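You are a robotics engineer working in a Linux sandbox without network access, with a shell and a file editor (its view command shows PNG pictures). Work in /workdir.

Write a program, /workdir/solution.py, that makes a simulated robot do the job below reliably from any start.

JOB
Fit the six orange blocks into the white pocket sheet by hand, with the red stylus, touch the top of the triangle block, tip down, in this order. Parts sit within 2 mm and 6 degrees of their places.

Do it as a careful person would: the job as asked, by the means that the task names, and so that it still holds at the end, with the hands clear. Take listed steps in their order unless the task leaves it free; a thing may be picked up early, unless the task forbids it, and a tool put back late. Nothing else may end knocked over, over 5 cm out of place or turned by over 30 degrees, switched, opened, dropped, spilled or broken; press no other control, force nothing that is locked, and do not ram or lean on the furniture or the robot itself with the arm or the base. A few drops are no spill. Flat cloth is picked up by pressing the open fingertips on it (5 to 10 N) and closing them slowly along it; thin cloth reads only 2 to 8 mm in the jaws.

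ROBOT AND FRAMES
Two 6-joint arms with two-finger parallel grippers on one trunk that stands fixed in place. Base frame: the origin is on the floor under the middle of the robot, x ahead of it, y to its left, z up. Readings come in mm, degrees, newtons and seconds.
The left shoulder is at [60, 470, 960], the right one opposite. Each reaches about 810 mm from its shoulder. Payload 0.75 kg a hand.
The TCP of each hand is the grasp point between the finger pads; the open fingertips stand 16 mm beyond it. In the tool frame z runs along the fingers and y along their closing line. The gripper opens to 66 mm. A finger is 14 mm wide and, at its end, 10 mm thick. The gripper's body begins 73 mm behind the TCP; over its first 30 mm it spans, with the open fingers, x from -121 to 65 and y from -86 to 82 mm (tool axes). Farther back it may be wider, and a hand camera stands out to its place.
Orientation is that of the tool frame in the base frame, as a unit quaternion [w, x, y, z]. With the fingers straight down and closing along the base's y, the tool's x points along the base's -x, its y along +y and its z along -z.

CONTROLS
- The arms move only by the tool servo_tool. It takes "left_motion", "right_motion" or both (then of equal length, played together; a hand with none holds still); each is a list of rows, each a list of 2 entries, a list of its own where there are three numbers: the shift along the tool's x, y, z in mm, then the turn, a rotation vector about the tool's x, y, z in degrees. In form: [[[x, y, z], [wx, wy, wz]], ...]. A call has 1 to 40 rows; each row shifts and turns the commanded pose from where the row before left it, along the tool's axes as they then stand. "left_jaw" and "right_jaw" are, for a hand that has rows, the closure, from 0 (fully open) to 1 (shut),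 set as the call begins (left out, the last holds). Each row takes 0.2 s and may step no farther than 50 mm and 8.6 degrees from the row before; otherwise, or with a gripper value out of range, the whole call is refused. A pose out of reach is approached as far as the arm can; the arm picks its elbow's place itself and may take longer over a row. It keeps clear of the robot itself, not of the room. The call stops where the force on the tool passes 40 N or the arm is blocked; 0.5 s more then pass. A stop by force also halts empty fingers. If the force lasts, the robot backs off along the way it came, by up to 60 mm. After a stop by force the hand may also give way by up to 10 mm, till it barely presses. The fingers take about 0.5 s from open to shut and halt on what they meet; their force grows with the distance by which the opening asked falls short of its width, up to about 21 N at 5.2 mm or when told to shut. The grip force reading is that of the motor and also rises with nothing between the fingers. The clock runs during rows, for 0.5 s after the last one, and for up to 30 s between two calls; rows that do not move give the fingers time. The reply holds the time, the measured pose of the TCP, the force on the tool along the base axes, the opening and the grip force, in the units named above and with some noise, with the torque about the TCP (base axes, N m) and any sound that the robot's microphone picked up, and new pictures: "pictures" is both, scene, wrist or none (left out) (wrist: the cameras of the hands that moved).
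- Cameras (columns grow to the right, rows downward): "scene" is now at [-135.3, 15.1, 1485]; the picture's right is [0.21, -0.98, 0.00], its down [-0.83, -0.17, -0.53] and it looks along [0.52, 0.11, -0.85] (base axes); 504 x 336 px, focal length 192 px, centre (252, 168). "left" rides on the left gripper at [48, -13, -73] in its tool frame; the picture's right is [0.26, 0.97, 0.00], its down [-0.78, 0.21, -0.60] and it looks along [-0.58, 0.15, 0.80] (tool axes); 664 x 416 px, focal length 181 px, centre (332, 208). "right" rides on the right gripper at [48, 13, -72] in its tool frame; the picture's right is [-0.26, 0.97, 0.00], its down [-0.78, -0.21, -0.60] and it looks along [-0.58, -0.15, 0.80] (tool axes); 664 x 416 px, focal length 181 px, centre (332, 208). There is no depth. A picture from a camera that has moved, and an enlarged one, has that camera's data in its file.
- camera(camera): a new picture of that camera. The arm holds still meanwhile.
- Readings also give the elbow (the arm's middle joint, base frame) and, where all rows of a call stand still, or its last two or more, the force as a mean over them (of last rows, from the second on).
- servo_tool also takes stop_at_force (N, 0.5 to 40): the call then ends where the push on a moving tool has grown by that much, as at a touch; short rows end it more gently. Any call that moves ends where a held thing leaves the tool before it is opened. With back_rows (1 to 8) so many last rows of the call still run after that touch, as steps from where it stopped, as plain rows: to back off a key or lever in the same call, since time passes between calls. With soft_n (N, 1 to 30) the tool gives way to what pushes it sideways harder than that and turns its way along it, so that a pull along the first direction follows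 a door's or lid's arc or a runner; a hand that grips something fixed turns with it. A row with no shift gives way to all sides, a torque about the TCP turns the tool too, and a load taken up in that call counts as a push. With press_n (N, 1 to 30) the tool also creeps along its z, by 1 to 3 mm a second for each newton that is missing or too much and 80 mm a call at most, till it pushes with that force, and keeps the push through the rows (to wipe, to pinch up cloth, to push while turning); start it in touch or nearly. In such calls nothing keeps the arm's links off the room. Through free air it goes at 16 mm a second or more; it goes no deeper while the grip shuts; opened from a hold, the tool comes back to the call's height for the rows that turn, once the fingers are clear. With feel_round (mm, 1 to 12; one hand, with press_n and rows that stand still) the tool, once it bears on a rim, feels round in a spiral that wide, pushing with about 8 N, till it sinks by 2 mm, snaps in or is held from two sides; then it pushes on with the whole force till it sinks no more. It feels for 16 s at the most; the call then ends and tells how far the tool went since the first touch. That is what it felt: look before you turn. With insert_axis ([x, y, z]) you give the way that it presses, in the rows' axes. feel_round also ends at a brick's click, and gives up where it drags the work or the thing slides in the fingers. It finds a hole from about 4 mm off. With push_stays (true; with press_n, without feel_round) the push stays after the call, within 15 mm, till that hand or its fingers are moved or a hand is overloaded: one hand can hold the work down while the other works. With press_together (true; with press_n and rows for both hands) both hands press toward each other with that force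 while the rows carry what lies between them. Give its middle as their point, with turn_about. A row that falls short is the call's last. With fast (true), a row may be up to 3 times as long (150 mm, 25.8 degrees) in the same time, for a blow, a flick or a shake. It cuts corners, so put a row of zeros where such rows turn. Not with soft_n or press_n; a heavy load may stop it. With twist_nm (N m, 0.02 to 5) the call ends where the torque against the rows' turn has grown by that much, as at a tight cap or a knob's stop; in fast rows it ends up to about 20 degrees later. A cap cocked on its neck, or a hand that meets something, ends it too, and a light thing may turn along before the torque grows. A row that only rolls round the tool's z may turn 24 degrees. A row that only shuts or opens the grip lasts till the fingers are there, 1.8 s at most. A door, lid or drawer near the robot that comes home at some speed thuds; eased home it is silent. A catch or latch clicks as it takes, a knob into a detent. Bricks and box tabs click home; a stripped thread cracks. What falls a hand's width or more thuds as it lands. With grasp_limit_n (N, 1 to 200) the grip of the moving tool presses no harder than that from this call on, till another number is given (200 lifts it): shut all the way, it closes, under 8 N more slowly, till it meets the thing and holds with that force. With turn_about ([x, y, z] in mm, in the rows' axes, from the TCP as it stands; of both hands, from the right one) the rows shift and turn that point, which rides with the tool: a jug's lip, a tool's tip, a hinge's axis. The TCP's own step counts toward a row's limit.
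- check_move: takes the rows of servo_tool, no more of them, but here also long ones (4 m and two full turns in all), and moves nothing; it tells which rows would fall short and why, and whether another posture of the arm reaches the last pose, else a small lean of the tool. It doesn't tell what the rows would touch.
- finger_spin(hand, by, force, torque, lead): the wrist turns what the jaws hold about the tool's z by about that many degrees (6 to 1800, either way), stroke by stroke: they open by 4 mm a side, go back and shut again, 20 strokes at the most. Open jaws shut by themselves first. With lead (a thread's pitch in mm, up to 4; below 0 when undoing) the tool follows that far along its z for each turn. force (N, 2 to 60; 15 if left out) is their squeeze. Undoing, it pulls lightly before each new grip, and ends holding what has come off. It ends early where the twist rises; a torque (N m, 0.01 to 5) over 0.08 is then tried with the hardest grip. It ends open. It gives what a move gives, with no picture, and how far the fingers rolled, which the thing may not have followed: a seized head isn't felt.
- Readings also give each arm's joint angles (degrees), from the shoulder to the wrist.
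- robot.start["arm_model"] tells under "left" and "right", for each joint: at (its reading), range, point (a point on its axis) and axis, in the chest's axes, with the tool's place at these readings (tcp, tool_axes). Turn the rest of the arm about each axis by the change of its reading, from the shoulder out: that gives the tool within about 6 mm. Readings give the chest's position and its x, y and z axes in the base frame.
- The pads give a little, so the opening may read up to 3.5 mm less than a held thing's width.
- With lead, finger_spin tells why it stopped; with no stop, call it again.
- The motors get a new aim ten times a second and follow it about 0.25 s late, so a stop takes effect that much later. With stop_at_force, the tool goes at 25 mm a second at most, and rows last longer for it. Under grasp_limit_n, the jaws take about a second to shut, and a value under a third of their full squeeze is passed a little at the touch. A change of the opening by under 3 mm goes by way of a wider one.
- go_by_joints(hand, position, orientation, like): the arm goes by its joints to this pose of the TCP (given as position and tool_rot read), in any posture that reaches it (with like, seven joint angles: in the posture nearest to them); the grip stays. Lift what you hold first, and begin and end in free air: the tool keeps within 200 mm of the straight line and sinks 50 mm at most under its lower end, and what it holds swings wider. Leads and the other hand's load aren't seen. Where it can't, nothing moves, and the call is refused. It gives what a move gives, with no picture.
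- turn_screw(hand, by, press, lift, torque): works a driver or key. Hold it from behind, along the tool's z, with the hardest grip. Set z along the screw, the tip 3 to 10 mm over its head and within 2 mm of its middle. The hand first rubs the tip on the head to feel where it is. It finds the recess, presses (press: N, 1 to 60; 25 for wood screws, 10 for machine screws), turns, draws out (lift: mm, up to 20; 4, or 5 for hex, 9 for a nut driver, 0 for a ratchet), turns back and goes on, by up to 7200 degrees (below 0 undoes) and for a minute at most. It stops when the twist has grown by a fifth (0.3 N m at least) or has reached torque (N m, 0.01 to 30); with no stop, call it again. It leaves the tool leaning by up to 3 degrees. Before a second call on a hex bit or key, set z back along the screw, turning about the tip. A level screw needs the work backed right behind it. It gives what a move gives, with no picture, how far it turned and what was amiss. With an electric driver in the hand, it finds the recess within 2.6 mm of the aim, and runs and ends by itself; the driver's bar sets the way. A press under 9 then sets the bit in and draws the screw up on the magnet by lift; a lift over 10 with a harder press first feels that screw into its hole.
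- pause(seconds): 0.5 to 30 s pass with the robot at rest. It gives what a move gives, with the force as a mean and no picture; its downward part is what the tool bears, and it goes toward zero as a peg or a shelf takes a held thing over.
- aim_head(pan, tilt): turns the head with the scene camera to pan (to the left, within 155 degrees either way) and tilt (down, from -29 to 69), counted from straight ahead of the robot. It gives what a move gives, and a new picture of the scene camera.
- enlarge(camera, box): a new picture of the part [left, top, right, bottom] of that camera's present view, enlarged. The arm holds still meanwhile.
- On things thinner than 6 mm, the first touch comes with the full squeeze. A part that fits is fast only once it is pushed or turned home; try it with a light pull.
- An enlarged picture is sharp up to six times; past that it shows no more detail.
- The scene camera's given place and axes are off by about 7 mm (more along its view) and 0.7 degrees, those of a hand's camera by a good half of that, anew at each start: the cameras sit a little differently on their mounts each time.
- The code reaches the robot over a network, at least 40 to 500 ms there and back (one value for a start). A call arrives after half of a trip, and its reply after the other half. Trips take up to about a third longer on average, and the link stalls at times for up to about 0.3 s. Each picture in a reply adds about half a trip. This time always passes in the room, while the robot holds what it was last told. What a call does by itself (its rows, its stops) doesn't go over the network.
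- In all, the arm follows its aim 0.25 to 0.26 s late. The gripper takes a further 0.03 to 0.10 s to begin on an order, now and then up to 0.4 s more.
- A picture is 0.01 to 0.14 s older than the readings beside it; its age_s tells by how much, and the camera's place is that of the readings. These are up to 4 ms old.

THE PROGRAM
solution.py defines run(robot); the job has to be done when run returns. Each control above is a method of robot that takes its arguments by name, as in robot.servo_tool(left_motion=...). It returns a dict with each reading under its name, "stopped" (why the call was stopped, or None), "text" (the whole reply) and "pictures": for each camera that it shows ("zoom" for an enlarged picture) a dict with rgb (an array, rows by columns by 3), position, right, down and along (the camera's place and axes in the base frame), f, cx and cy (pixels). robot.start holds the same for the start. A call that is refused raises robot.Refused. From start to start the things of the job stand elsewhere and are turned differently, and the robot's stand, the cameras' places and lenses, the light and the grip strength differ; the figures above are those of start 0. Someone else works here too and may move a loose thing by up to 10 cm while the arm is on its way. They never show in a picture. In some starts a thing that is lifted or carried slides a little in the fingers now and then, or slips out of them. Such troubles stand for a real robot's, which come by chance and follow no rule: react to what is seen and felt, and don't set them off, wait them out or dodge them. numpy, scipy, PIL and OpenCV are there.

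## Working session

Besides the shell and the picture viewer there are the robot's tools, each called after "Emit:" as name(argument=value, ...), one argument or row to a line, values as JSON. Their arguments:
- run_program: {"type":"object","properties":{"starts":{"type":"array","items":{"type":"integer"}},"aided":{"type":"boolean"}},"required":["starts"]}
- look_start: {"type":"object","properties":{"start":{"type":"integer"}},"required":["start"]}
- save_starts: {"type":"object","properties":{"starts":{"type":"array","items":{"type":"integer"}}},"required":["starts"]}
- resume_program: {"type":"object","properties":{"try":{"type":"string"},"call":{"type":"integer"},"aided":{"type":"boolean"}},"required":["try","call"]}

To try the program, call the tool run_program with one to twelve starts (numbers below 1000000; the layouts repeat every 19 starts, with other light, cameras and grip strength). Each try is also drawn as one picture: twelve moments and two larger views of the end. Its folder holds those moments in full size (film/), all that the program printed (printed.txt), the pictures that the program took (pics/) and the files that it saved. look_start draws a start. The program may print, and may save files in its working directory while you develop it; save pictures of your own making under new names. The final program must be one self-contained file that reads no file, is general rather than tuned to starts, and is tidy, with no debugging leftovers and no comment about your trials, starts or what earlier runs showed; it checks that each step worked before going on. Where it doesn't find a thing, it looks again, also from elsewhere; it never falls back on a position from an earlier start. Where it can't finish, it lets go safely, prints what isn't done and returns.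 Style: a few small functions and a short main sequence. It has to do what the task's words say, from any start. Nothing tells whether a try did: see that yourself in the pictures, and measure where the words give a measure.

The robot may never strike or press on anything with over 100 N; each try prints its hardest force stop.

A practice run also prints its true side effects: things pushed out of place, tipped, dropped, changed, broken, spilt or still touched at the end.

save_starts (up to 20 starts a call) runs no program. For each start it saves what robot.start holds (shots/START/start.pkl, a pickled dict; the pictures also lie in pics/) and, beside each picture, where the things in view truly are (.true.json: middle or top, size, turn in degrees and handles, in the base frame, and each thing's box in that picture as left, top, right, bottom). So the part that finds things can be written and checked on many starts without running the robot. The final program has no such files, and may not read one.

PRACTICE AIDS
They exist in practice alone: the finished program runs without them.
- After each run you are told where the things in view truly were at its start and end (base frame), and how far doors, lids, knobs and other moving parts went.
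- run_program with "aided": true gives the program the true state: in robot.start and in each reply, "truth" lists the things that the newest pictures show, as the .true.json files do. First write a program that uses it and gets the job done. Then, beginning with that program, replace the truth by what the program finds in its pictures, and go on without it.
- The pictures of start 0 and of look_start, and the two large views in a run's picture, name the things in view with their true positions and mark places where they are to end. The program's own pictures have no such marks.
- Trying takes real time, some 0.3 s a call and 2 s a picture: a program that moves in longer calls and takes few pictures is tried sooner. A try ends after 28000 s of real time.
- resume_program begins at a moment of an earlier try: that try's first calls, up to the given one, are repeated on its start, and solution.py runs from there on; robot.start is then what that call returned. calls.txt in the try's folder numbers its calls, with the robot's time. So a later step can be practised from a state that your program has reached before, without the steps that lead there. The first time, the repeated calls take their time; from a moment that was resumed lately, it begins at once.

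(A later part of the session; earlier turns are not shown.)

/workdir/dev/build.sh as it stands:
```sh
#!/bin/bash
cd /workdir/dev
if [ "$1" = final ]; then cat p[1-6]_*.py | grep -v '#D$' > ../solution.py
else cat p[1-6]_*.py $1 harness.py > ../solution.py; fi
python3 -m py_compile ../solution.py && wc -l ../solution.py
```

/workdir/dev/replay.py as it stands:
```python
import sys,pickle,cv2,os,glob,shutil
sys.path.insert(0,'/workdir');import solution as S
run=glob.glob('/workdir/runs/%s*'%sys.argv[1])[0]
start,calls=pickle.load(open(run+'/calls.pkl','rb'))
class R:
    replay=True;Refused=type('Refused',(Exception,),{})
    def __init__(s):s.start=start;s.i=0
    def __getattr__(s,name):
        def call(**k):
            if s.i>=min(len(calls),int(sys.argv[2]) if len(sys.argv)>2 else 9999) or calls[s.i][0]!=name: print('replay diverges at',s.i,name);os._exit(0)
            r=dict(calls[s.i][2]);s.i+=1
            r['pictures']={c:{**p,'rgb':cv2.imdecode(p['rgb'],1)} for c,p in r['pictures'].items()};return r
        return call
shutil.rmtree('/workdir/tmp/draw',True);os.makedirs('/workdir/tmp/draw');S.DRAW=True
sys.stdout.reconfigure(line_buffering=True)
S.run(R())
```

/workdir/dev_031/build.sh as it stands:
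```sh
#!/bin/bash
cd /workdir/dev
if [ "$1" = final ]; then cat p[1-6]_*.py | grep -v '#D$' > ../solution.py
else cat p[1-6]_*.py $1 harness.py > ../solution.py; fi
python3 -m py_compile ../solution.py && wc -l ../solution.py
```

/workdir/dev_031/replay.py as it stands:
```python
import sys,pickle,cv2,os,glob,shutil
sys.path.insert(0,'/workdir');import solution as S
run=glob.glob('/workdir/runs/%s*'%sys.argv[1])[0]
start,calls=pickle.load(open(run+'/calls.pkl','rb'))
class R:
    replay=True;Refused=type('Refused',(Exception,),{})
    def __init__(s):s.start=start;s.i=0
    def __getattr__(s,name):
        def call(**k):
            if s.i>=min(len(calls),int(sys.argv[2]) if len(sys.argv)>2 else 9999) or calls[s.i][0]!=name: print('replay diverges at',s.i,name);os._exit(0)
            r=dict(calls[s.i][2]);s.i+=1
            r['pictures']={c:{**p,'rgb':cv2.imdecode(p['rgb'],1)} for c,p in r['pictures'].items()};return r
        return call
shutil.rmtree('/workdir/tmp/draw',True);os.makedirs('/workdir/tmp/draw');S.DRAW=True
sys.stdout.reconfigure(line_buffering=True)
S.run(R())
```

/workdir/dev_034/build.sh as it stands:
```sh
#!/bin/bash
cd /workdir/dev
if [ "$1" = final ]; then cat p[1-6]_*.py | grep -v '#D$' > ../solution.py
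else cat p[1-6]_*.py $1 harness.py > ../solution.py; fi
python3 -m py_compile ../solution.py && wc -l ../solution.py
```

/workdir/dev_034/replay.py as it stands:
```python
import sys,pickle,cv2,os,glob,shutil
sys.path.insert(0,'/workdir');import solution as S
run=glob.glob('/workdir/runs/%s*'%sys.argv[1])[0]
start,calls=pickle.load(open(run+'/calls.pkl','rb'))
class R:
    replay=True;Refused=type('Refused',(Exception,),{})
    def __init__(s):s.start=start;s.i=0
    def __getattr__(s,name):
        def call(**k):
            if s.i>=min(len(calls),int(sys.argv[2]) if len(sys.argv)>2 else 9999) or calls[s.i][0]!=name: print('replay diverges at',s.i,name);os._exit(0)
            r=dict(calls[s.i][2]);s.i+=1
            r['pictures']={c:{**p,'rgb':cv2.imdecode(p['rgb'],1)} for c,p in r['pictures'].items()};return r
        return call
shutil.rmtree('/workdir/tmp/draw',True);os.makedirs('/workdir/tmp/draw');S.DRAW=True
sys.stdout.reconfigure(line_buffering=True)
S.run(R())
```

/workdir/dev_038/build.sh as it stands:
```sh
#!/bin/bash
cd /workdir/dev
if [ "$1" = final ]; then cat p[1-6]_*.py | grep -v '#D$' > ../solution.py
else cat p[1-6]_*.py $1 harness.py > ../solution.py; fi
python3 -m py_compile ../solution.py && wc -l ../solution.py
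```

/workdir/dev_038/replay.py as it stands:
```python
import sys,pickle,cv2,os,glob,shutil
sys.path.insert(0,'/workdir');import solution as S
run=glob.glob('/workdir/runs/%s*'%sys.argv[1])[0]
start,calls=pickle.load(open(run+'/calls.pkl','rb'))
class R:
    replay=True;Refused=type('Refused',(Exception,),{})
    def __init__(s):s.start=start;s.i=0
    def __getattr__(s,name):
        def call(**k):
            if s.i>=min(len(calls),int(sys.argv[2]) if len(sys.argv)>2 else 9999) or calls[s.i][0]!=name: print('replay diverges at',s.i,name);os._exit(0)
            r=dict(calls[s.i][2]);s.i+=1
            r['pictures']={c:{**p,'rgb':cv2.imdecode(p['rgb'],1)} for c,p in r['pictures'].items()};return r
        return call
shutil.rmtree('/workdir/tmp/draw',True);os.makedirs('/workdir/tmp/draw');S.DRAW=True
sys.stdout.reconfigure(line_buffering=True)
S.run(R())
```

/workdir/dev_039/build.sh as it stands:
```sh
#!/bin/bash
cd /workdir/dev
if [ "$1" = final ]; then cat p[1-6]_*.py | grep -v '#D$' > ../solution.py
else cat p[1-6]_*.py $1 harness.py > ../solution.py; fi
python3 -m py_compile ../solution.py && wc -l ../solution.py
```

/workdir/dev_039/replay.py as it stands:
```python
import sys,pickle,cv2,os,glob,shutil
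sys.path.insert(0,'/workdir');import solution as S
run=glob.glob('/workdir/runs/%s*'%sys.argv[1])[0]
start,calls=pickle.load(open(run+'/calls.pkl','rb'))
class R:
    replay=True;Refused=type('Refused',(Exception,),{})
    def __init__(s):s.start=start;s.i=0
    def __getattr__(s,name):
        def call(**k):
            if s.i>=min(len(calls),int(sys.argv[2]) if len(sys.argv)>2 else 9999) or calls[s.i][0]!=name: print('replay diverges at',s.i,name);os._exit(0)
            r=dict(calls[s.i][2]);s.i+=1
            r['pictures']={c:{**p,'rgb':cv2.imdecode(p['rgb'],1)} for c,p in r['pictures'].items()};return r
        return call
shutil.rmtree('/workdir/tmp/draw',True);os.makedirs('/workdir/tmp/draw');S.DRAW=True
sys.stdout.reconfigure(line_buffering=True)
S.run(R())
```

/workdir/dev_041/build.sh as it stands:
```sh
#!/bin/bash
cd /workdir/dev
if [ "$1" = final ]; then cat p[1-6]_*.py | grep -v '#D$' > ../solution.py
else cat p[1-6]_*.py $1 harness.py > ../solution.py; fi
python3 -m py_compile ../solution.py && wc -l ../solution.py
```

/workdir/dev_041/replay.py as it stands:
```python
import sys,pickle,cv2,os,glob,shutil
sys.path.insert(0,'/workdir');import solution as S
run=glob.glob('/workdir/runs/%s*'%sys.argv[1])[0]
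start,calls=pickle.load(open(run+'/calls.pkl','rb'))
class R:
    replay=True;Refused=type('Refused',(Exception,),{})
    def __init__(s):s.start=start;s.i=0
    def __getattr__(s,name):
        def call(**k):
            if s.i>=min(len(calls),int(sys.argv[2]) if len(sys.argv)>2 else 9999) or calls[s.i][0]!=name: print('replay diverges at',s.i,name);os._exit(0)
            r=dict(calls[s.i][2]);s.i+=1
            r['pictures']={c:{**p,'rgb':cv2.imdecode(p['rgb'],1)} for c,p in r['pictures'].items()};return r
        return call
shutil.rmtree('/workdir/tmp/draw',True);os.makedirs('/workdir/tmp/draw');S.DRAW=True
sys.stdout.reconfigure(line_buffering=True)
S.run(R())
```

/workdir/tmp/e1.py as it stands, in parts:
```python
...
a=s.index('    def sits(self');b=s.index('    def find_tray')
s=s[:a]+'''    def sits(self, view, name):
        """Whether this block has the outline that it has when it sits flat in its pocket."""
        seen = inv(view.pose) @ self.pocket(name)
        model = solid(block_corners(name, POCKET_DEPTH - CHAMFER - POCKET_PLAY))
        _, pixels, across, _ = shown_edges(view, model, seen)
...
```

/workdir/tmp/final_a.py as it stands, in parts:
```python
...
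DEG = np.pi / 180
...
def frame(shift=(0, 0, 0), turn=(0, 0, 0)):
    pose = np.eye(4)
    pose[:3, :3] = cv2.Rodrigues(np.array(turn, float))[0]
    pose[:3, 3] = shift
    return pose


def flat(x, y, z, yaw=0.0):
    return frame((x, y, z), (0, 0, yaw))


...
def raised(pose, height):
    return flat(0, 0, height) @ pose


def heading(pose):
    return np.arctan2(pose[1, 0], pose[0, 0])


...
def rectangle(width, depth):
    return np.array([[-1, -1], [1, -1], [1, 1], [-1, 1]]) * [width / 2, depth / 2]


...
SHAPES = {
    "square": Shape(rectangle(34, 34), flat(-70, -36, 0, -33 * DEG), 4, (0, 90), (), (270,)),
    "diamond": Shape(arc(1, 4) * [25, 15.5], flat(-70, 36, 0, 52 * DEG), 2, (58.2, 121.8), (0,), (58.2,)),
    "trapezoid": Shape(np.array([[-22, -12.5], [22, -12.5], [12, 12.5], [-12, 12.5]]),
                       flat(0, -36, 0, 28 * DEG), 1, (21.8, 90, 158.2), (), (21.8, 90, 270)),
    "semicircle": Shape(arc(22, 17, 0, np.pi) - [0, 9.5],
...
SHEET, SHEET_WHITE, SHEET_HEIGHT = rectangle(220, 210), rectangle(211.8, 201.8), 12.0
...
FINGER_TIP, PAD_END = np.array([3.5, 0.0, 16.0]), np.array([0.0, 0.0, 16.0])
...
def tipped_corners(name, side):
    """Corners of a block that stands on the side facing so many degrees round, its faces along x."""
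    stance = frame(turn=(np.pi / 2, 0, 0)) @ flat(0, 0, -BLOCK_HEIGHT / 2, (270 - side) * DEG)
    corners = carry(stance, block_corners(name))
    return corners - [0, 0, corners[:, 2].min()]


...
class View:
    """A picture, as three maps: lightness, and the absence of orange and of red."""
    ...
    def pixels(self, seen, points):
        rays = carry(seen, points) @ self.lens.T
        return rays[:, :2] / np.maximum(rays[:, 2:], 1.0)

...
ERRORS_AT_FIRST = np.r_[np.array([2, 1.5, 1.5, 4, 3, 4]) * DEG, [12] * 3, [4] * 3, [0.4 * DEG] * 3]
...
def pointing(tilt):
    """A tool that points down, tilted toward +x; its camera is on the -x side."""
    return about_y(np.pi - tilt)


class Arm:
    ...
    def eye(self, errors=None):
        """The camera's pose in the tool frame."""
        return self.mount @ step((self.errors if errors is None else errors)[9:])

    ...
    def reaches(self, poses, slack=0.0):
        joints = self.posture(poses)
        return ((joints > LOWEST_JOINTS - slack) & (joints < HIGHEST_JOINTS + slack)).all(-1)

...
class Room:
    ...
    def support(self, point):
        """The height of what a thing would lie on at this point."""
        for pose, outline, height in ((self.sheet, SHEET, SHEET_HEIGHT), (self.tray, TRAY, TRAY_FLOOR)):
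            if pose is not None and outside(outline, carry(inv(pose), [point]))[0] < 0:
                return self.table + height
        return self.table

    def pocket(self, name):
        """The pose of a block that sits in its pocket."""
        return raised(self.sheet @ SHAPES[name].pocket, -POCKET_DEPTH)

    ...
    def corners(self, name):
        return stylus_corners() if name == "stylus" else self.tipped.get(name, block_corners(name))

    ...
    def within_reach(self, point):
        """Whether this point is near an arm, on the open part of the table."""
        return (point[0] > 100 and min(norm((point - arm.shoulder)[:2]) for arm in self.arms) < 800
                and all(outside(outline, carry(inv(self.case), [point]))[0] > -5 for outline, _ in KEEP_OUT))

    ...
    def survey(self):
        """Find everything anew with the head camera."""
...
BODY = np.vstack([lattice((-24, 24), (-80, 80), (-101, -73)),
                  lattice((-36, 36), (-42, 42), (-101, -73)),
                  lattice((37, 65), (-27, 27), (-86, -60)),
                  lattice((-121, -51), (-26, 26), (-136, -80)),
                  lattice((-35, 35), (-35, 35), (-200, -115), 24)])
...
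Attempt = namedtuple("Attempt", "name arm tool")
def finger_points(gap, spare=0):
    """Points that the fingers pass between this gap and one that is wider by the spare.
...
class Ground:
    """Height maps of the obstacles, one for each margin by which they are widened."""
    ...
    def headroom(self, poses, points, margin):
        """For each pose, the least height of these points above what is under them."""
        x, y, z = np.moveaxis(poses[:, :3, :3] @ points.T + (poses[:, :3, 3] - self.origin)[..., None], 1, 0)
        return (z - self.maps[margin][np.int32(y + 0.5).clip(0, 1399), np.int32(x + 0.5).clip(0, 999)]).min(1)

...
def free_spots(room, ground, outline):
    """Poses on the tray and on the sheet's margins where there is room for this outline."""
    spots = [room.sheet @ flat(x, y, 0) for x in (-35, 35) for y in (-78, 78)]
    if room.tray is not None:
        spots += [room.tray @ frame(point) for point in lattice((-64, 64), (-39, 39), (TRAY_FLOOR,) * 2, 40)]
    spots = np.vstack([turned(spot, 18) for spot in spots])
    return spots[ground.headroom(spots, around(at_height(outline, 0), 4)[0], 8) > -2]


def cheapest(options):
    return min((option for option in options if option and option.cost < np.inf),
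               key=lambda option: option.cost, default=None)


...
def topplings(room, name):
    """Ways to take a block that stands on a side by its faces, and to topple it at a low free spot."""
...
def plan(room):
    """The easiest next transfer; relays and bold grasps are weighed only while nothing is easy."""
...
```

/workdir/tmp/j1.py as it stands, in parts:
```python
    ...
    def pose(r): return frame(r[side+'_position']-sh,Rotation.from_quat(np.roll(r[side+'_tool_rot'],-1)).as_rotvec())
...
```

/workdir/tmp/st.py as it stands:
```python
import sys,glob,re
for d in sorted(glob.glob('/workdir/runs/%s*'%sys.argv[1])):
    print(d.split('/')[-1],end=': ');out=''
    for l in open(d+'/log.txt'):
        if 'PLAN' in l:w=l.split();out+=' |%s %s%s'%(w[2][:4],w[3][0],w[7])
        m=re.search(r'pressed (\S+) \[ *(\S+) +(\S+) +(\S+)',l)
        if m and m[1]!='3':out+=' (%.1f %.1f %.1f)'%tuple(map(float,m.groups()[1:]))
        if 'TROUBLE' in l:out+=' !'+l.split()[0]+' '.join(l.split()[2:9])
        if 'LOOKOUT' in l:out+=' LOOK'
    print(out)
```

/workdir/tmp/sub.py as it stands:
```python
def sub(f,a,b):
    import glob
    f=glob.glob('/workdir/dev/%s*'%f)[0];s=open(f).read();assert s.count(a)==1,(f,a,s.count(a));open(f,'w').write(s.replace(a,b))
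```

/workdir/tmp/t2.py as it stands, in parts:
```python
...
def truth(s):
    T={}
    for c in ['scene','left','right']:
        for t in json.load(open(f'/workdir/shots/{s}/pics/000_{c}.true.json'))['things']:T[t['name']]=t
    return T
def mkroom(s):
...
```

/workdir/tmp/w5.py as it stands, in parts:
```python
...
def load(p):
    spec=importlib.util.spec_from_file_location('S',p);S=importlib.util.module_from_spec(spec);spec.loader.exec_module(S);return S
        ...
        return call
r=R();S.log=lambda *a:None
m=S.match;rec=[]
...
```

View /workdir/tmp/a.png

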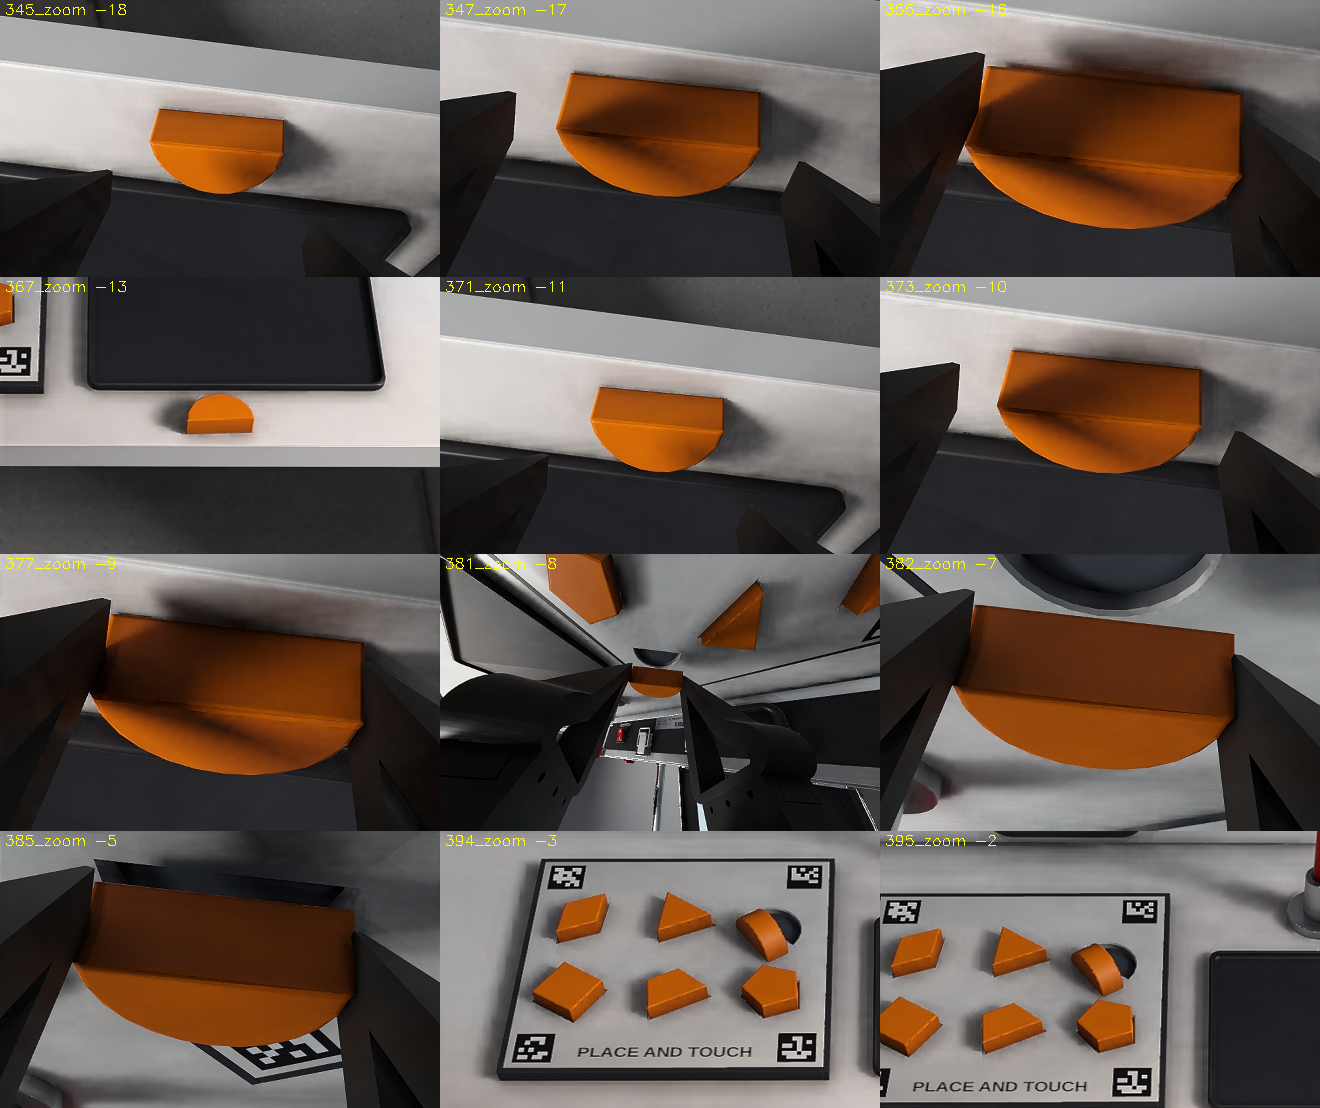

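```bash
cd /workdir; dev/build.sh >/dev/null; cd tmp; cat > k12.py <<'E'
from t2 import *
S.log=print
def pic(n):
    d=json.load(open('/workdir/runs/042_start93/pics/%s.json'%n));d['rgb']=cv2.imread('/workdir/runs/042_start93/pics/%s.png'%n)[...,::-1];return d
print({k:v for k,v in pic('395_zoom').items() if k!='rgb'})
room=mkroom(17);room.loose={};room.seated=set(SHAPES)-{'semicircle'};room.sheet=flat(507,144,762,-89.5*DEG)
room.tipped['semicircle']=tipped_corners('semicircle',270)
print(room.tipped['semicircle'].min(0),room.tipped['semicircle'].max(0))
for yaw in (-145,-55,35,125):
    room.loose['semicircle']=flat(527,85,762,yaw*DEG)
    print(yaw,[(t.grasp.arm.side,round(t.cost,1)) for t in topplings(room,'semicircle')])
    g=Ground(room,'semicircle');corners=room.corners('semicircle');top=corners[corners[:,2]>corners[:,2].max()-1].mean(0)
    for arm,flip in itertools.product(room.arms,(0,np.pi)):
        s=''
        for tilt in range(-16,57,8):
            tool=(room.loose['semicircle']@flat(*top-[0,0,7],flip)@pointing(tilt*DEG)@frame(-PAD_END))[None]
            s+=' %d:%s%s%s'%(tilt,'R' if arm.reaches(tool)[0] and arm.reaches(raised(tool,25))[0] else '-','F' if g.headroom(tool,finger_points(18,7),.5)[0]>.7 else '-','B' if g.headroom(tool,BODY,8)[0]>8 else '-')
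        print('  ',arm.side,round(flip),s)
E
python3 k12.py
```

```text
{'position': [-130.3, -0.1, 1488.9], 'right': [-0.0014, -1.0, 0.0], 'down': [-0.8197, 0.0011, -0.5728], 'along': [0.5728, -0.0008, -0.8197], 'f': 1569.0, 'cx': 402.0, 'cy': 354.0, 'age_s': 0.017}
[-22.  -9.   0.] [22.  9. 22.]
-145 [('left', np.float64(8.6)), ('left', np.float64(8.4)), ('left', np.float64(inf)), ('left', np.float64(inf)), ('left', np.float64(inf)), ('right', np.float64(inf))]
   left 0  -16:RFB -8:-FB 0:-FB 8:-FB 16:-FB 24:-FB 32:-FB 40:-FB 48:-F- 56:-F-
   left 3  -16:-F- -8:-FB 0:-FB 8:-FB 16:RFB 24:RFB 32:RFB 40:RFB 48:RFB 56:-F-
   right 0  -16:-FB -8:-FB 0:-FB 8:-FB 16:-FB 24:-FB 32:-FB 40:-FB 48:-F- 56:-F-
   right 3  -16:-F- -8:-FB 0:-FB 8:-FB 16:-FB 24:-FB 32:-FB 40:RFB 48:RFB 56:RF-
-55 [('left', np.float64(4.8)), ('left', np.float64(6.1)), ('left', np.float64(inf)), ('left', np.float64(inf)), ('left', np.float64(inf)), ('left', np.float64(7.0)), ('left', np.float64(5.6))]
   left 0  -16:-FB -8:-FB 0:-FB 8:RFB 16:RFB 24:RFB 32:RFB 40:RFB 48:RF- 56:-F-
   left 3  -16:RFB -8:RFB 0:-FB 8:-FB 16:-FB 24:-FB 32:-FB 40:-FB 48:-FB 56:-F-
   right 0  -16:-FB -8:-FB 0:-FB 8:-FB 16:-FB 24:-FB 32:-FB 40:-FB 48:-F- 56:-F-
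   right 3  -16:-FB -8:-FB 0:-FB 8:-FB 16:-FB 24:-FB 32:-FB 40:-FB 48:-FB 56:-F-
35 [('left', np.float64(8.3)), ('left', np.float64(inf)), ('left', np.float64(inf)), ('left', np.float64(inf)), ('left', np.float64(8.6)), ('right', np.float64(inf))]
   left 0  -16:-F- -8:-FB 0:-FB 8:-FB 16:RFB 24:RFB 32:RFB 40:RFB 48:RFB 56:-F-
   left 3  -16:RFB -8:-FB 0:-FB 8:-FB 16:-FB 24:-FB 32:-FB 40:-FB 48:-F- 56:-F-
   right 0  -16:-F- -8:-FB 0:-FB 8:-FB 16:-FB 24:-FB 32:-FB 40:RFB 48:RFB 56:RF-
   right 3  -16:-FB -8:-FB 0:-FB 8:-FB 16:-FB 24:-FB 32:-FB 40:-FB 48:-F- 56:-F-
125 [('left', np.float64(7.0)), ('left', np.float64(5.5)), ('left', np.float64(4.7)), ('left', np.float64(6.2)), ('left', np.float64(inf)), ('left', np.float64(inf)), ('left', np.float64(inf))]
   left 0  -16:RFB -8:RFB 0:-FB 8:-FB 16:-FB 24:-FB 32:-FB 40:-FB 48:-FB 56:-F-
   left 3  -16:-FB -8:-FB 0:-FB 8:RFB 16:RFB 24:RFB 32:RFB 40:RFB 48:RF- 56:-F-
   right 0  -16:-FB -8:-FB 0:-FB 8:-FB 16:-FB 24:-FB 32:-FB 40:-FB 48:-FB 56:-F-
   right 3  -16:-FB -8:-FB 0:-FB 8:-FB 16:-FB 24:-FB 32:-FB 40:-FB 48:-F- 56:-F-
```

```bash
cd /workdir/tmp; cat > k13.py <<'E'
from t2 import *
import glob
S.log=print
R='/workdir/runs/042_start93/pics/'
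def pic(n):
    d=json.load(open(R+n+'.json'));d['rgb']=cv2.imread(R+n+'.png')[...,::-1];return d
room=mkroom(17);room.sheet=room.case=room.tray=room.stand=room.stylus=None
class Rb:
    start=room.robot.start;q=[]
    def aim_head(s,**k):return {'pictures':{'scene':pic(s.q.pop(0))}}
    def enlarge(s,**k):return {'pictures':{'zoom':pic(s.q.pop(0))}}
rb=room.robot=Rb();rb.start['pictures']['scene']=pic('000_scene')
room.attempts.append(Attempt('semicircle',room.arms[0],np.eye(4)))
rb.q=['365_scene','366_zoom','367_zoom','368_zoom'];room.survey()
m=S.match
def mm(*a):
    r=m(*a);print('   match',len(a[2]),a[2][:,2].max().round(),'%.2f'%r[0],r[1][:3,3].round(1),'%.0f'%(heading(r[1])/DEG));return r
S.match=mm
rb.q=['393_scene','394_zoom','395_zoom','396_zoom'];room.survey()
print(room.tipped.keys(),room.loose)
try:print(plan(room))
except Trouble as t:print(t)
E
python3 k13.py 2>&1 | grep -v "sits?" | tail -22
```

```text
  stylus 0.99 [598.47 -72.19 752.69] [-0.  0.  1.]
survey: sheet [506.31 147.68 757.29] -89.97 seated ['diamond', 'pentagon', 'square', 'trapezoid', 'triangle'] loose ['semicircle']
sheet share 0.94
  tray 1.38 [480.64 -90.62 745.29]
   match 68 18.0 0.60 [522.7  85.  757.2] -145
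   match 68 22.0 0.29 [525.5  89.3 757.7] 32
   match 68 22.0 0.86 [525.9  88.8 756.7] 34
  semicircle 0.76 [525.9   88.82 756.7 ] yaw 34.1 lean 0.0 TIPPED next 0
   match 72 100.0 0.96 [598.1 -72.2 752.9] 7
  stylus 0.96 [598.12 -72.18 752.86] [-0.  0.  1.]
survey: sheet [506.92 148.37 757.29] -89.62 seated ['diamond', 'pentagon', 'square', 'trapezoid', 'triangle'] loose ['semicircle']
dict_keys(['semicircle']) {'semicircle': array([[  0.83,  -0.56,   0.  , 525.9 ],
       [  0.56,   0.83,   0.  ,  88.82],
       [  0.  ,   0.  ,   1.  , 756.7 ],
       [  0.  ,   0.  ,   0.  ,   1.  ]])}
Transfer(cost=np.float64(7.23564589458112), name='semicircle', grasp=Grasp(arm=<solution.Arm object at 0x7fb5d4484c20>, pose=array([[-0.96,  0.  ,  0.28, -4.41],
       [ 0.  ,  1.  ,  0.  ,  0.  ],
       [-0.28,  0.  , -0.96, 30.02],
       [ 0.  ,  0.  ,  0.  ,  1.  ]]), width=18.0, cost=1.0), opening=32.0, target=array([[  0.03,   0.77,  -0.64, 501.58],
       [ -1.  ,   0.02,  -0.02, -57.99],
       [ -0.  ,   0.64,   0.77, 756.08],
       [  0.  ,   0.  ,   0.  ,   1.  ]]), relayed=True)
```

Emit:
run_program(
  starts=[93],
)

```text
start 93: the program ran to its end; ended at 659 s after 394 calls; force stops 0; side effects: none; picture: runs/043_start93/film.png
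truly, at the start (base frame, mm): square block middle [515.0, -95.0, 763.0], turned -84.0 degrees; triangle block middle [496.0, -256.0, 759.0], turned -47.0 degrees; semicircle block middle [380.0, -83.0, 759.0], turned -88.0 degrees; pentagon block middle [517.0, -31.0, 763.0], turned -95.0 degrees; diamond block middle [466.0, -99.0, 763.0], turned -96.0 degrees; trapezoid block middle [624.0, -142.0, 759.0], turned -146.0 degrees; red stylus middle [599.0, -76.0, 808.0], turned -94.0 degrees; pocket sheet middle [505.0, 145.0, 756.0], turned -90.0 degrees; block tray middle [480.0, -95.0, 754.0], turned -90.0 degrees; stylus stand middle [599.0, -77.0, 772.0], turned -94.0 degrees; carrying handle middle [669.0, 115.0, 789.0], turned to -0.0 degrees (shut 0.0, open 90.0); right latch lever middle [671.0, -45.0, 822.0], turned to -0.0 degrees (shut 0.0, open 110.0); right latch loop middle [671.0, -45.0, 809.0], turned to 0.0 degrees (shut 0.0, open 170.0); left latch lever middle [671.0, 275.0, 822.0], turned to -0.0 degrees (shut 0.0, open 110.0); left latch loop middle [671.0, 275.0, 809.0], turned to 0.0 degrees (shut 0.0, open 170.0); power switch middle [673.0, -123.0, 805.0], turned to 12.0 degrees (shut -12.0, open 12.0)
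truly, at the end (base frame, mm): square block middle [472.0, 215.0, 765.0], turned 56.0 degrees; triangle block middle [550.0, 147.0, 765.0], turned -67.0 degrees; semicircle block middle [544.0, 73.0, 765.0], turned -128.0 degrees; pentagon block middle [473.0, 76.0, 765.0], turned -70.0 degrees; diamond block middle [544.0, 215.0, 765.0], turned -38.0 degrees; trapezoid block middle [472.0, 145.0, 765.0], turned -62.0 degrees; red stylus middle [599.0, -76.0, 808.0], turned -92.0 degrees
truly, parts that move: carrying handle turns from 0 (shut) to 90 (open) degrees: -0 at the start, -0 to -0 on the way, -0 at the end; right latch lever turns from 0 (shut) to 110 (open) degrees: -0 at the start, -0 to -0 on the way, -0 at the end; right latch loop turns from 0 (shut) to 170 (open) degrees: 0 at the start, 0 to 0 on the way, 0 at the end; left latch lever turns from 0 (shut) to 110 (open) degrees: -0 at the start, -0 to -0 on the way, -0 at the end; left latch loop turns from 0 (shut) to 170 (open) degrees: 0 at the start, 0 to 0 on the way, 0 at the end; power switch turns from -12 (shut) to 12 (open) degrees: 12 at the start, 12 to 12 on the way, 12 at the end; stop button rim turns from 0 (shut) to 50 (open) degrees: -0 at the start, -0 to -0 on the way, -0 at the end; emergency stop button slides from 0 (shut) to 4 (open) mm: -0 at the start, -0 to -0 on the way, -0 at the end
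Trouble: the semicircle is not in the fingers
Done.
real time 627 s, calls 394, pictures 151
```

```bash
cd /workdir; grep errors runs/043_start93/log.txt; python3 tmp/st.py 043; grep -n "semicircle" runs/043_start93/log.txt | grep -v "sits\|next" | cut -c1-140; for r in 041_start74 029_start36 034_start55; do python3 tmp/st.py $r | tr '|' '\n' | grep semi; done
```

```text
[19] errors [ 0.5  -0.36  0.15 -3.06 -2.82 -1.49] [-7.92  9.56 -6.62  3.74 -1.45 -2.36] [-0.29  0.14  0.18]
[28] errors [-0.1   0.36 -0.11 -0.05  0.51 -0.19] [ 1.71  4.4  -2.94  2.62  4.27 -3.26] [-0.34 -0.13 -0.03]
043_start93:  |tria r0 |tria l16 (0.7 -1.2 4.7) (-0.2 -0.7 4.1) |pent r24 (0.7 -0.4 -0.4) |squa r8 |squa l24 (-0.6 0.4 0.4) |diam r0 |diam l16 (-2.1 -2.7 5.2) (-0.8 -0.7 0.1) |trap r24 |trap l16 (-0.2 -0.3 -0.3) |semi l24 ![318]the semicircle is not in the fingers (1.4 0.6 2.7) |semi l24 (-0.1 0.9 0.0) |styl r44 (1.9 0.8 0.6) (0.4 0.6 0.2) (0.6 0.7 1.3)
11:[10] survey: sheet [504.44 149.45 757.86] -90.01 seated [] loose ['diamond', 'pentagon', 'semicircle', 'square', 'trapezoid', 'triangle']
31:[34] survey: sheet [504.43 149.46 757.86] -90.01 seated [] loose ['diamond', 'pentagon', 'semicircle', 'square', 'trapezoid', 'triangle']
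56:[60] survey: sheet [504.43 149.46 757.86] -90.01 seated [] loose ['diamond', 'pentagon', 'semicircle', 'square', 'trapezoid', 'triangle']
95:[100] survey: sheet [505.55 148.7  757.86] -90.05 seated ['triangle'] loose ['diamond', 'pentagon', 'semicircle', 'square', 'trapezoid']
125:[131] survey: sheet [504.68 149.67 757.86] -90.38 seated ['pentagon', 'triangle'] loose ['diamond', 'semicircle', 'square', 'trapezoid']
149:[157] survey: sheet [504.68 149.67 757.86] -90.38 seated ['pentagon', 'triangle'] loose ['diamond', 'semicircle', 'square', 'trapezoid']
178:[188] survey: sheet [504.67 149.67 757.86] -90.38 seated ['pentagon', 'square', 'triangle'] loose ['diamond', 'semicircle', 'trapezoid']
201:[212] survey: sheet [504.67 149.67 757.86] -90.38 seated ['pentagon', 'square', 'triangle'] loose ['diamond', 'semicircle', 'trapezoid']
236:[249] survey: sheet [506.04 149.37 757.86] -90.59 seated ['diamond', 'pentagon', 'square', 'triangle'] loose ['semicircle', 'trapezoid']
262:[276] survey: sheet [506.04 149.37 757.86] -90.59 seated ['diamond', 'pentagon', 'square', 'triangle'] loose ['semicircle', 'trapezoid']
289:[304] survey: sheet [506.04 149.36 757.86] -90.59 seated ['diamond', 'pentagon', 'square', 'trapezoid', 'triangle'] loose ['semicircle']
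291:[304] PLAN semicircle left cost 18.4 tilt 24 [541.33  79.   751.86] 
292:[307]   see semicircle 0.99 [-1.5  -1.31 -1.2 ] [ 0.06 -0.03  0.32]
294:[309]   see semicircle 0.84 [-0.16 -0.28  0.75] [ 0.02  0.   -0.01]
304:[318]   held semicircle 0.52 gap 42.0 [-1.44 -2.68  2.98  0.16 -0.04  3.03]
305:[318] TROUBLE the semicircle is not in the fingers
318:[331] survey: sheet [506.04 149.36 757.86] -90.59 seated ['diamond', 'pentagon', 'square', 'trapezoid', 'triangle'] loose ['semicircle']
320:[331] PLAN semicircle left cost 21.9 tilt 24 [541.33  79.   751.86] 
321:[334]   see semicircle 0.97 [-1.55 -0.81 -0.88] [ 0.05 -0.01  1.56]
323:[336]   see semicircle 0.86 [-0.24 -0.31  0.32] [ 0.02 -0.03 -0.14]
327:[340]   held semicircle 0.86 gap 42.2 [-1.33 -0.06  0.83  0.    0.03 -0.1 ]
329:[344]   held semicircle 0.98 gap 42.2 [-0.4  -0.93 -1.47 -5.2   1.21  0.31]
332:[347]   held semicircle 0.98 gap 42.2 [-0.08 -0.21  0.11 -0.06  0.05  0.03]
346:[358] survey: sheet [506.66 149.04 757.86] -90.53 seated ['diamond', 'pentagon', 'semicircle', 'square', 'trapezoid', 'triangle'] loose 
379:[394] survey: sheet [506.67 149.07 757.86] -90.53 seated ['diamond', 'pentagon', 'semicircle', 'square', 'trapezoid', 'triangle'] loose 
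semi l24 (-1.9 0.3 -0.8) 
semi l24 (-0.3 1.2 0.1) 
semi l24 (0.2 0.0 -0.2) 
```

```bash
cd /workdir/tmp; cat > k14.py <<'E'
exec(open('k13.py').read().split("try:print(plan")[0].replace("S.log=print","S.log=lambda *a:None").replace("S.match=mm",""))
room.arms[0].errors=np.r_[np.array([0.5,-0.36,0.15,-3.06,-2.82,-1.49])*DEG,-7.92,9.56,-6.62,3.74,-1.45,-2.36,0,0,0]
room.arms[1].errors=np.r_[np.array([-0.1,0.36,-0.11,-0.05,0.51,-0.19])*DEG,1.71,4.4,-2.94,2.62,4.27,-3.26,0,0,0]
for a in room.arms:a.shoulder=np.array([60,470 if a.side=='left' else -470,a.shoulder[2]]) if 0 else a.shoulder
print([(t.grasp.arm.side,round(np.arccos(-t.grasp.pose[2,2])/DEG),round(t.cost,1)) for t in topplings(room,'semicircle')])
g=Ground(room,'semicircle');sp=free_spots(room,g,rectangle(48,60));print(len(sp),np.unique(sp[:,:3,3].round(),axis=0).tolist())
for n in ('393_scene',):pass
E
python3 k14.py | tail -2; timeout 500 python3 ../dev/replay.py 043_start93 341 > r.txt; ls draw | tail -12
```

```text
[('left', 24, np.float64(inf)), ('left', 32, np.float64(inf)), ('left', 40, np.float64(inf)), ('right', 40, np.float64(inf))]
62 [[480.0, -59.0, 749.0], [481.0, -91.0, 749.0], [482.0, -123.0, 749.0], [585.0, 114.0, 757.0]]
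309_blk.pkl
309_blk.png
318_held.pkl
318_held.png
331_sty.pkl
331_sty.png
334_blk.pkl
334_blk.png
336_blk.pkl
336_blk.png
340_held.pkl
340_held.png
```

```bash
cd /workdir/tmp; python3 -c "
import cv2,numpy as np
cv2.imwrite('a.png',np.hstack([cv2.resize(cv2.imread('draw/%s.png'%n),(664,416),interpolation=cv2.INTER_AREA) for n in ('318_held','340_held')]))"; sed -n 294,304p ../runs/043_start93/log.txt | cut -c1-120
```

```text
[309]   see semicircle 0.84 [-0.16 -0.28  0.75] [ 0.02  0.   -0.01]
[310]    settle 1.18 1.05 [-0.11  0.29 -0.71  0.2   0.35 -0.01]
[311]   sunk [ 0.04  1.07 -3.03]
[312]    settle 2.16 2.64 [ 0.17 -0.3   0.99 -0.31 -0.47  0.18]
[313]    settle 3.56 3.31 [ 0.02  0.33 -1.18  0.06  0.23  0.18]
[314]    settle 1.74 2.13 [ 0.01  0.09  0.19  0.09  0.13 -0.23]
[315]    settle 1.86 2.79 [ 0.03 -0.06 -0.4  -0.18  0.04  0.37]
[316]    settle 1.63 2.35 [ 0.02  0.31 -0.2   0.12  0.35 -0.02]
[316]   sunk [-0.15 -1.47  2.33]
[317]   gripped gap 42.0 of 43.6 [0.43 0.42 2.89]
[318]   held semicircle 0.52 gap 42.0 [-1.44 -2.68  2.98  0.16 -0.04  3.03]
```

View /workdir/tmp/a.png

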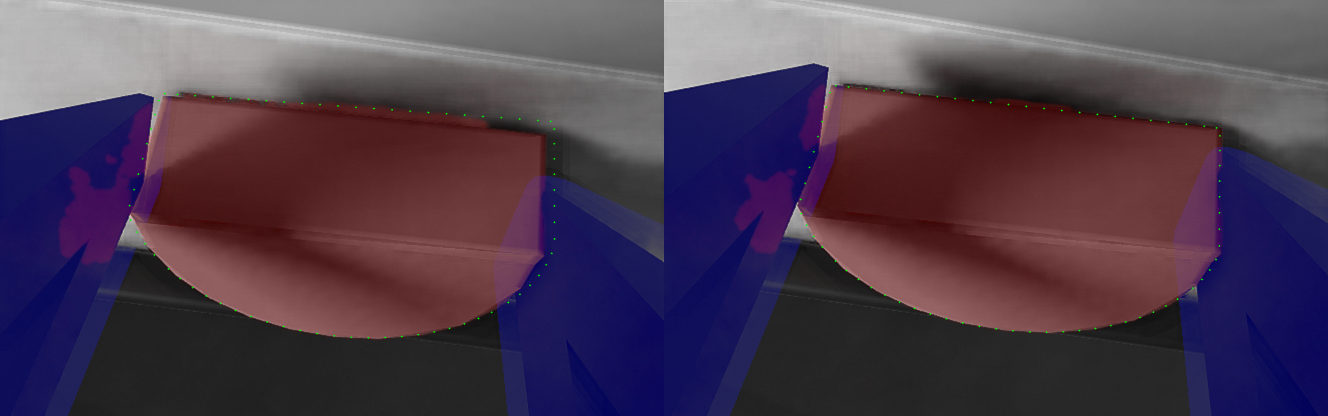

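```bash
cd /workdir/tmp; cat > k15.py <<'E'
from t2 import *
import glob
ims=[]
for s in range(57,76):
    d=glob.glob('/workdir/runs/04[01]_start%d'%s)[0];f=sorted(glob.glob(d+'/pics/*_scene.png'))[-1]
    p=json.load(open(f[:-3]+'json'));p['rgb']=cv2.imread(f)[...,::-1];v=View(p)
    c=truth(s%19)['pocket sheet']['centre'];sheet=flat(c[0],c[1],750,-np.pi/2)
    xs,ys=np.meshgrid(np.arange(-400,-40,1.5),np.arange(200,-220,-1.5))
    px=v.pixels(inv(v.pose)@sheet,np.c_[xs.ravel(),ys.ravel(),np.zeros(xs.size)]).reshape(*xs.shape,2).astype(np.float32)
    im=cv2.remap(cv2.imread(f),px[...,0],px[...,1],cv2.INTER_CUBIC)
    cv2.rectangle(im,(int((400-240)/1.5),int((200-100)/1.5)),(int((400-120)/1.5),int((200+100)/1.5)),(0,0,255),1)
    cv2.putText(im,str(s%19),(4,14),0,.5,(0,255,255),1);ims.append(im)
ims.append(ims[0]*0)
cv2.imwrite('a.png',cv2.resize(np.vstack([np.hstack(ims[i:i+7]+[ims[-1]]*(7-len(ims[i:i+7]))) for i in (0,7,14)]),None,fx=.8,fy=.8,interpolation=cv2.INTER_AREA))
E
python3 k15.py
```

```text
(no output)
```

View /workdir/tmp/a.png

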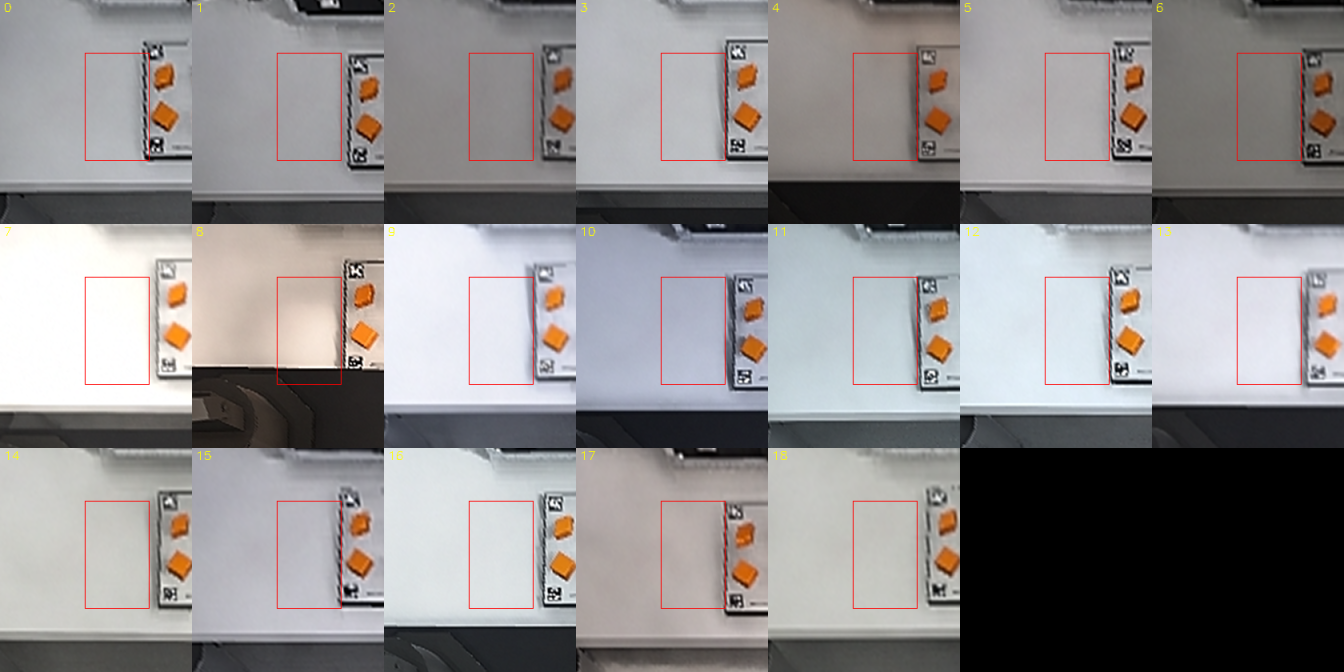

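```bash
cd /workdir/tmp; cat > k16.py <<'E'
from t2 import *
rng=np.random.default_rng(int(sys.argv[1]));res=[]
for it in range(int(sys.argv[2])):
    s=int(rng.integers(19));room=mkroom(s);name=list(SHAPES)[rng.integers(6)]
    for a in room.arms:a.errors=ERRORS_AT_FIRST*rng.normal(0,.6,15)
    start=room.loose[name][:2,3]
    for n in SHAPES:
        if n!=name and rng.random()<.6:room.seated.add(n);del room.loose[n]
    del room.loose[name]
    g=Ground(room);b=room.pocket(name)[:2,3]
    p=(b if rng.random()<.6 else start+(b-start)*rng.random())+rng.normal(0,20,2)
    side=SHAPES[name].sides[rng.integers(len(SHAPES[name].sides))];c=tipped_corners(name,side)
    pose=flat(*p,room.support(np.r_[p,760]),rng.uniform(0,7))
    if g.headroom(pose[None],c,.5)[0]<-.5 or not room.within_reach(pose[:3,3]):continue
    room.loose[name]=pose;room.tipped[name]=c
    o=list(topplings(room,name));t=cheapest(o);res.append(t is not None)
    if t is None:print(s,name,side,(p-room.sheet[:2,3]).round(),'yaw %.0f'%(heading(pose)/DEG),'takes',len(o))
print(sum(res),'of',len(res))
E
python3 k16.py 1 300 > k16a.txt; tail -1 k16a.txt; grep -c 'takes 0' k16a.txt
python3 - <<'E'
from sub import sub
sub('p5','''    """Poses on the tray and on the sheet's margins where there is room for this outline."""
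    spots = [room.sheet @ flat(x, y, 0) for x in (-35, 35) for y in (-78, 78)]
''','''    """Poses on the sheet's margins, beside it and on the tray where there is room for this outline."""
    spots = [room.sheet @ flat(x, y, 0) for x in (-35, 35) for y in (-78, 78)]
    spots += [room.sheet @ flat(-175, y, -SHEET_HEIGHT) for y in (-30, 30)]
''')
E
../dev/build.sh; python3 k16.py 1 300 > k16b.txt; cat k16b.txt; python3 k14.py | tail -2 | head -1; cat ../dev/t_tip.py
```

```text
238 of 245
5
1546 ../solution.py
2 semicircle 270 [ 66. -71.] yaw 42 takes 0
14 semicircle 90 [ 77. -38.] yaw 33 takes 3
11 semicircle 270 [ 40. -78.] yaw -136 takes 2
242 of 245
[('left', 24, np.float64(inf)), ('left', 32, np.float64(inf)), ('left', 40, np.float64(inf)), ('right', 40, np.float64(inf))]

SEED = 1
# practice only: stand each block on a side once, to try the recovery
_next, _done, _rng = next_step, set(), np.random.default_rng(SEED)
def _stand_up(room, name):
    ground, options = Ground(room, name), []
    spots = free_spots(room, ground, rectangle(60, 60))
    spots = spots[spots[:, 2, 3] < room.table + 5]
    for grasp in block_grasps(name, room.arms, [(-24, 0, 0), (-16, 0, 0), (-8, 0, 0)]):
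        cost, opening = taking(ground, grasp, room.loose[name])
        if cost == np.inf or not len(spots): continue
        y = grasp.pose[:3, 1]
        for end in (62, 56):
            turn = frame(turn=-(end * DEG - np.arcsin(grasp.pose[2, 0] * -1)) * y)
            turn = raised(turn, 2 - carry(turn, block_corners(name))[:, 2].min())
            rest, target = easiest(ground, grasp, spots @ turn)
            if lean(turn) > 68 * DEG: options.append(Transfer(cost + rest + _rng.uniform(0, 8) - lean(turn) / DEG / 2, name, grasp, opening, target, True))
    t = cheapest(options)
    if t is None: return False
    arm = t.grasp.arm
    log("STAND UP", name, arm.side, lean(t.target) / DEG)
    room.attempts.append(Attempt(name, arm, np.eye(4)))
    def go():
        take_block(room, t); set_down(room, arm, name, t.target)
        arm.grip(t.grasp.width + 16); arm.hold(None); arm.move(arm.tool() @ flat(0, 0, -45), 5)
    tried(room, go); tried(room, let_go, arm, t.grasp); room.loose[name] = t.target; park(room, arm)
    return True
def next_step(room):
    if not room.tipped:
        for name in room.loose:
            if name not in _done and _stand_up(room, name):
                _done.add(name); return
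    _next(room)
def run(robot):
    room = Room(robot, [Arm(robot, side) for side in ("left", "right")])
    try:
        get_ready(room); look_round(room)
        while len(room.seated) < 6 and len(room.attempts) < 26 and (len(_done) < 6 or room.tipped or not room.all_seen()):
            next_step(room); look_round(room)
    except Trouble as t: print("Stopped:", t)
```

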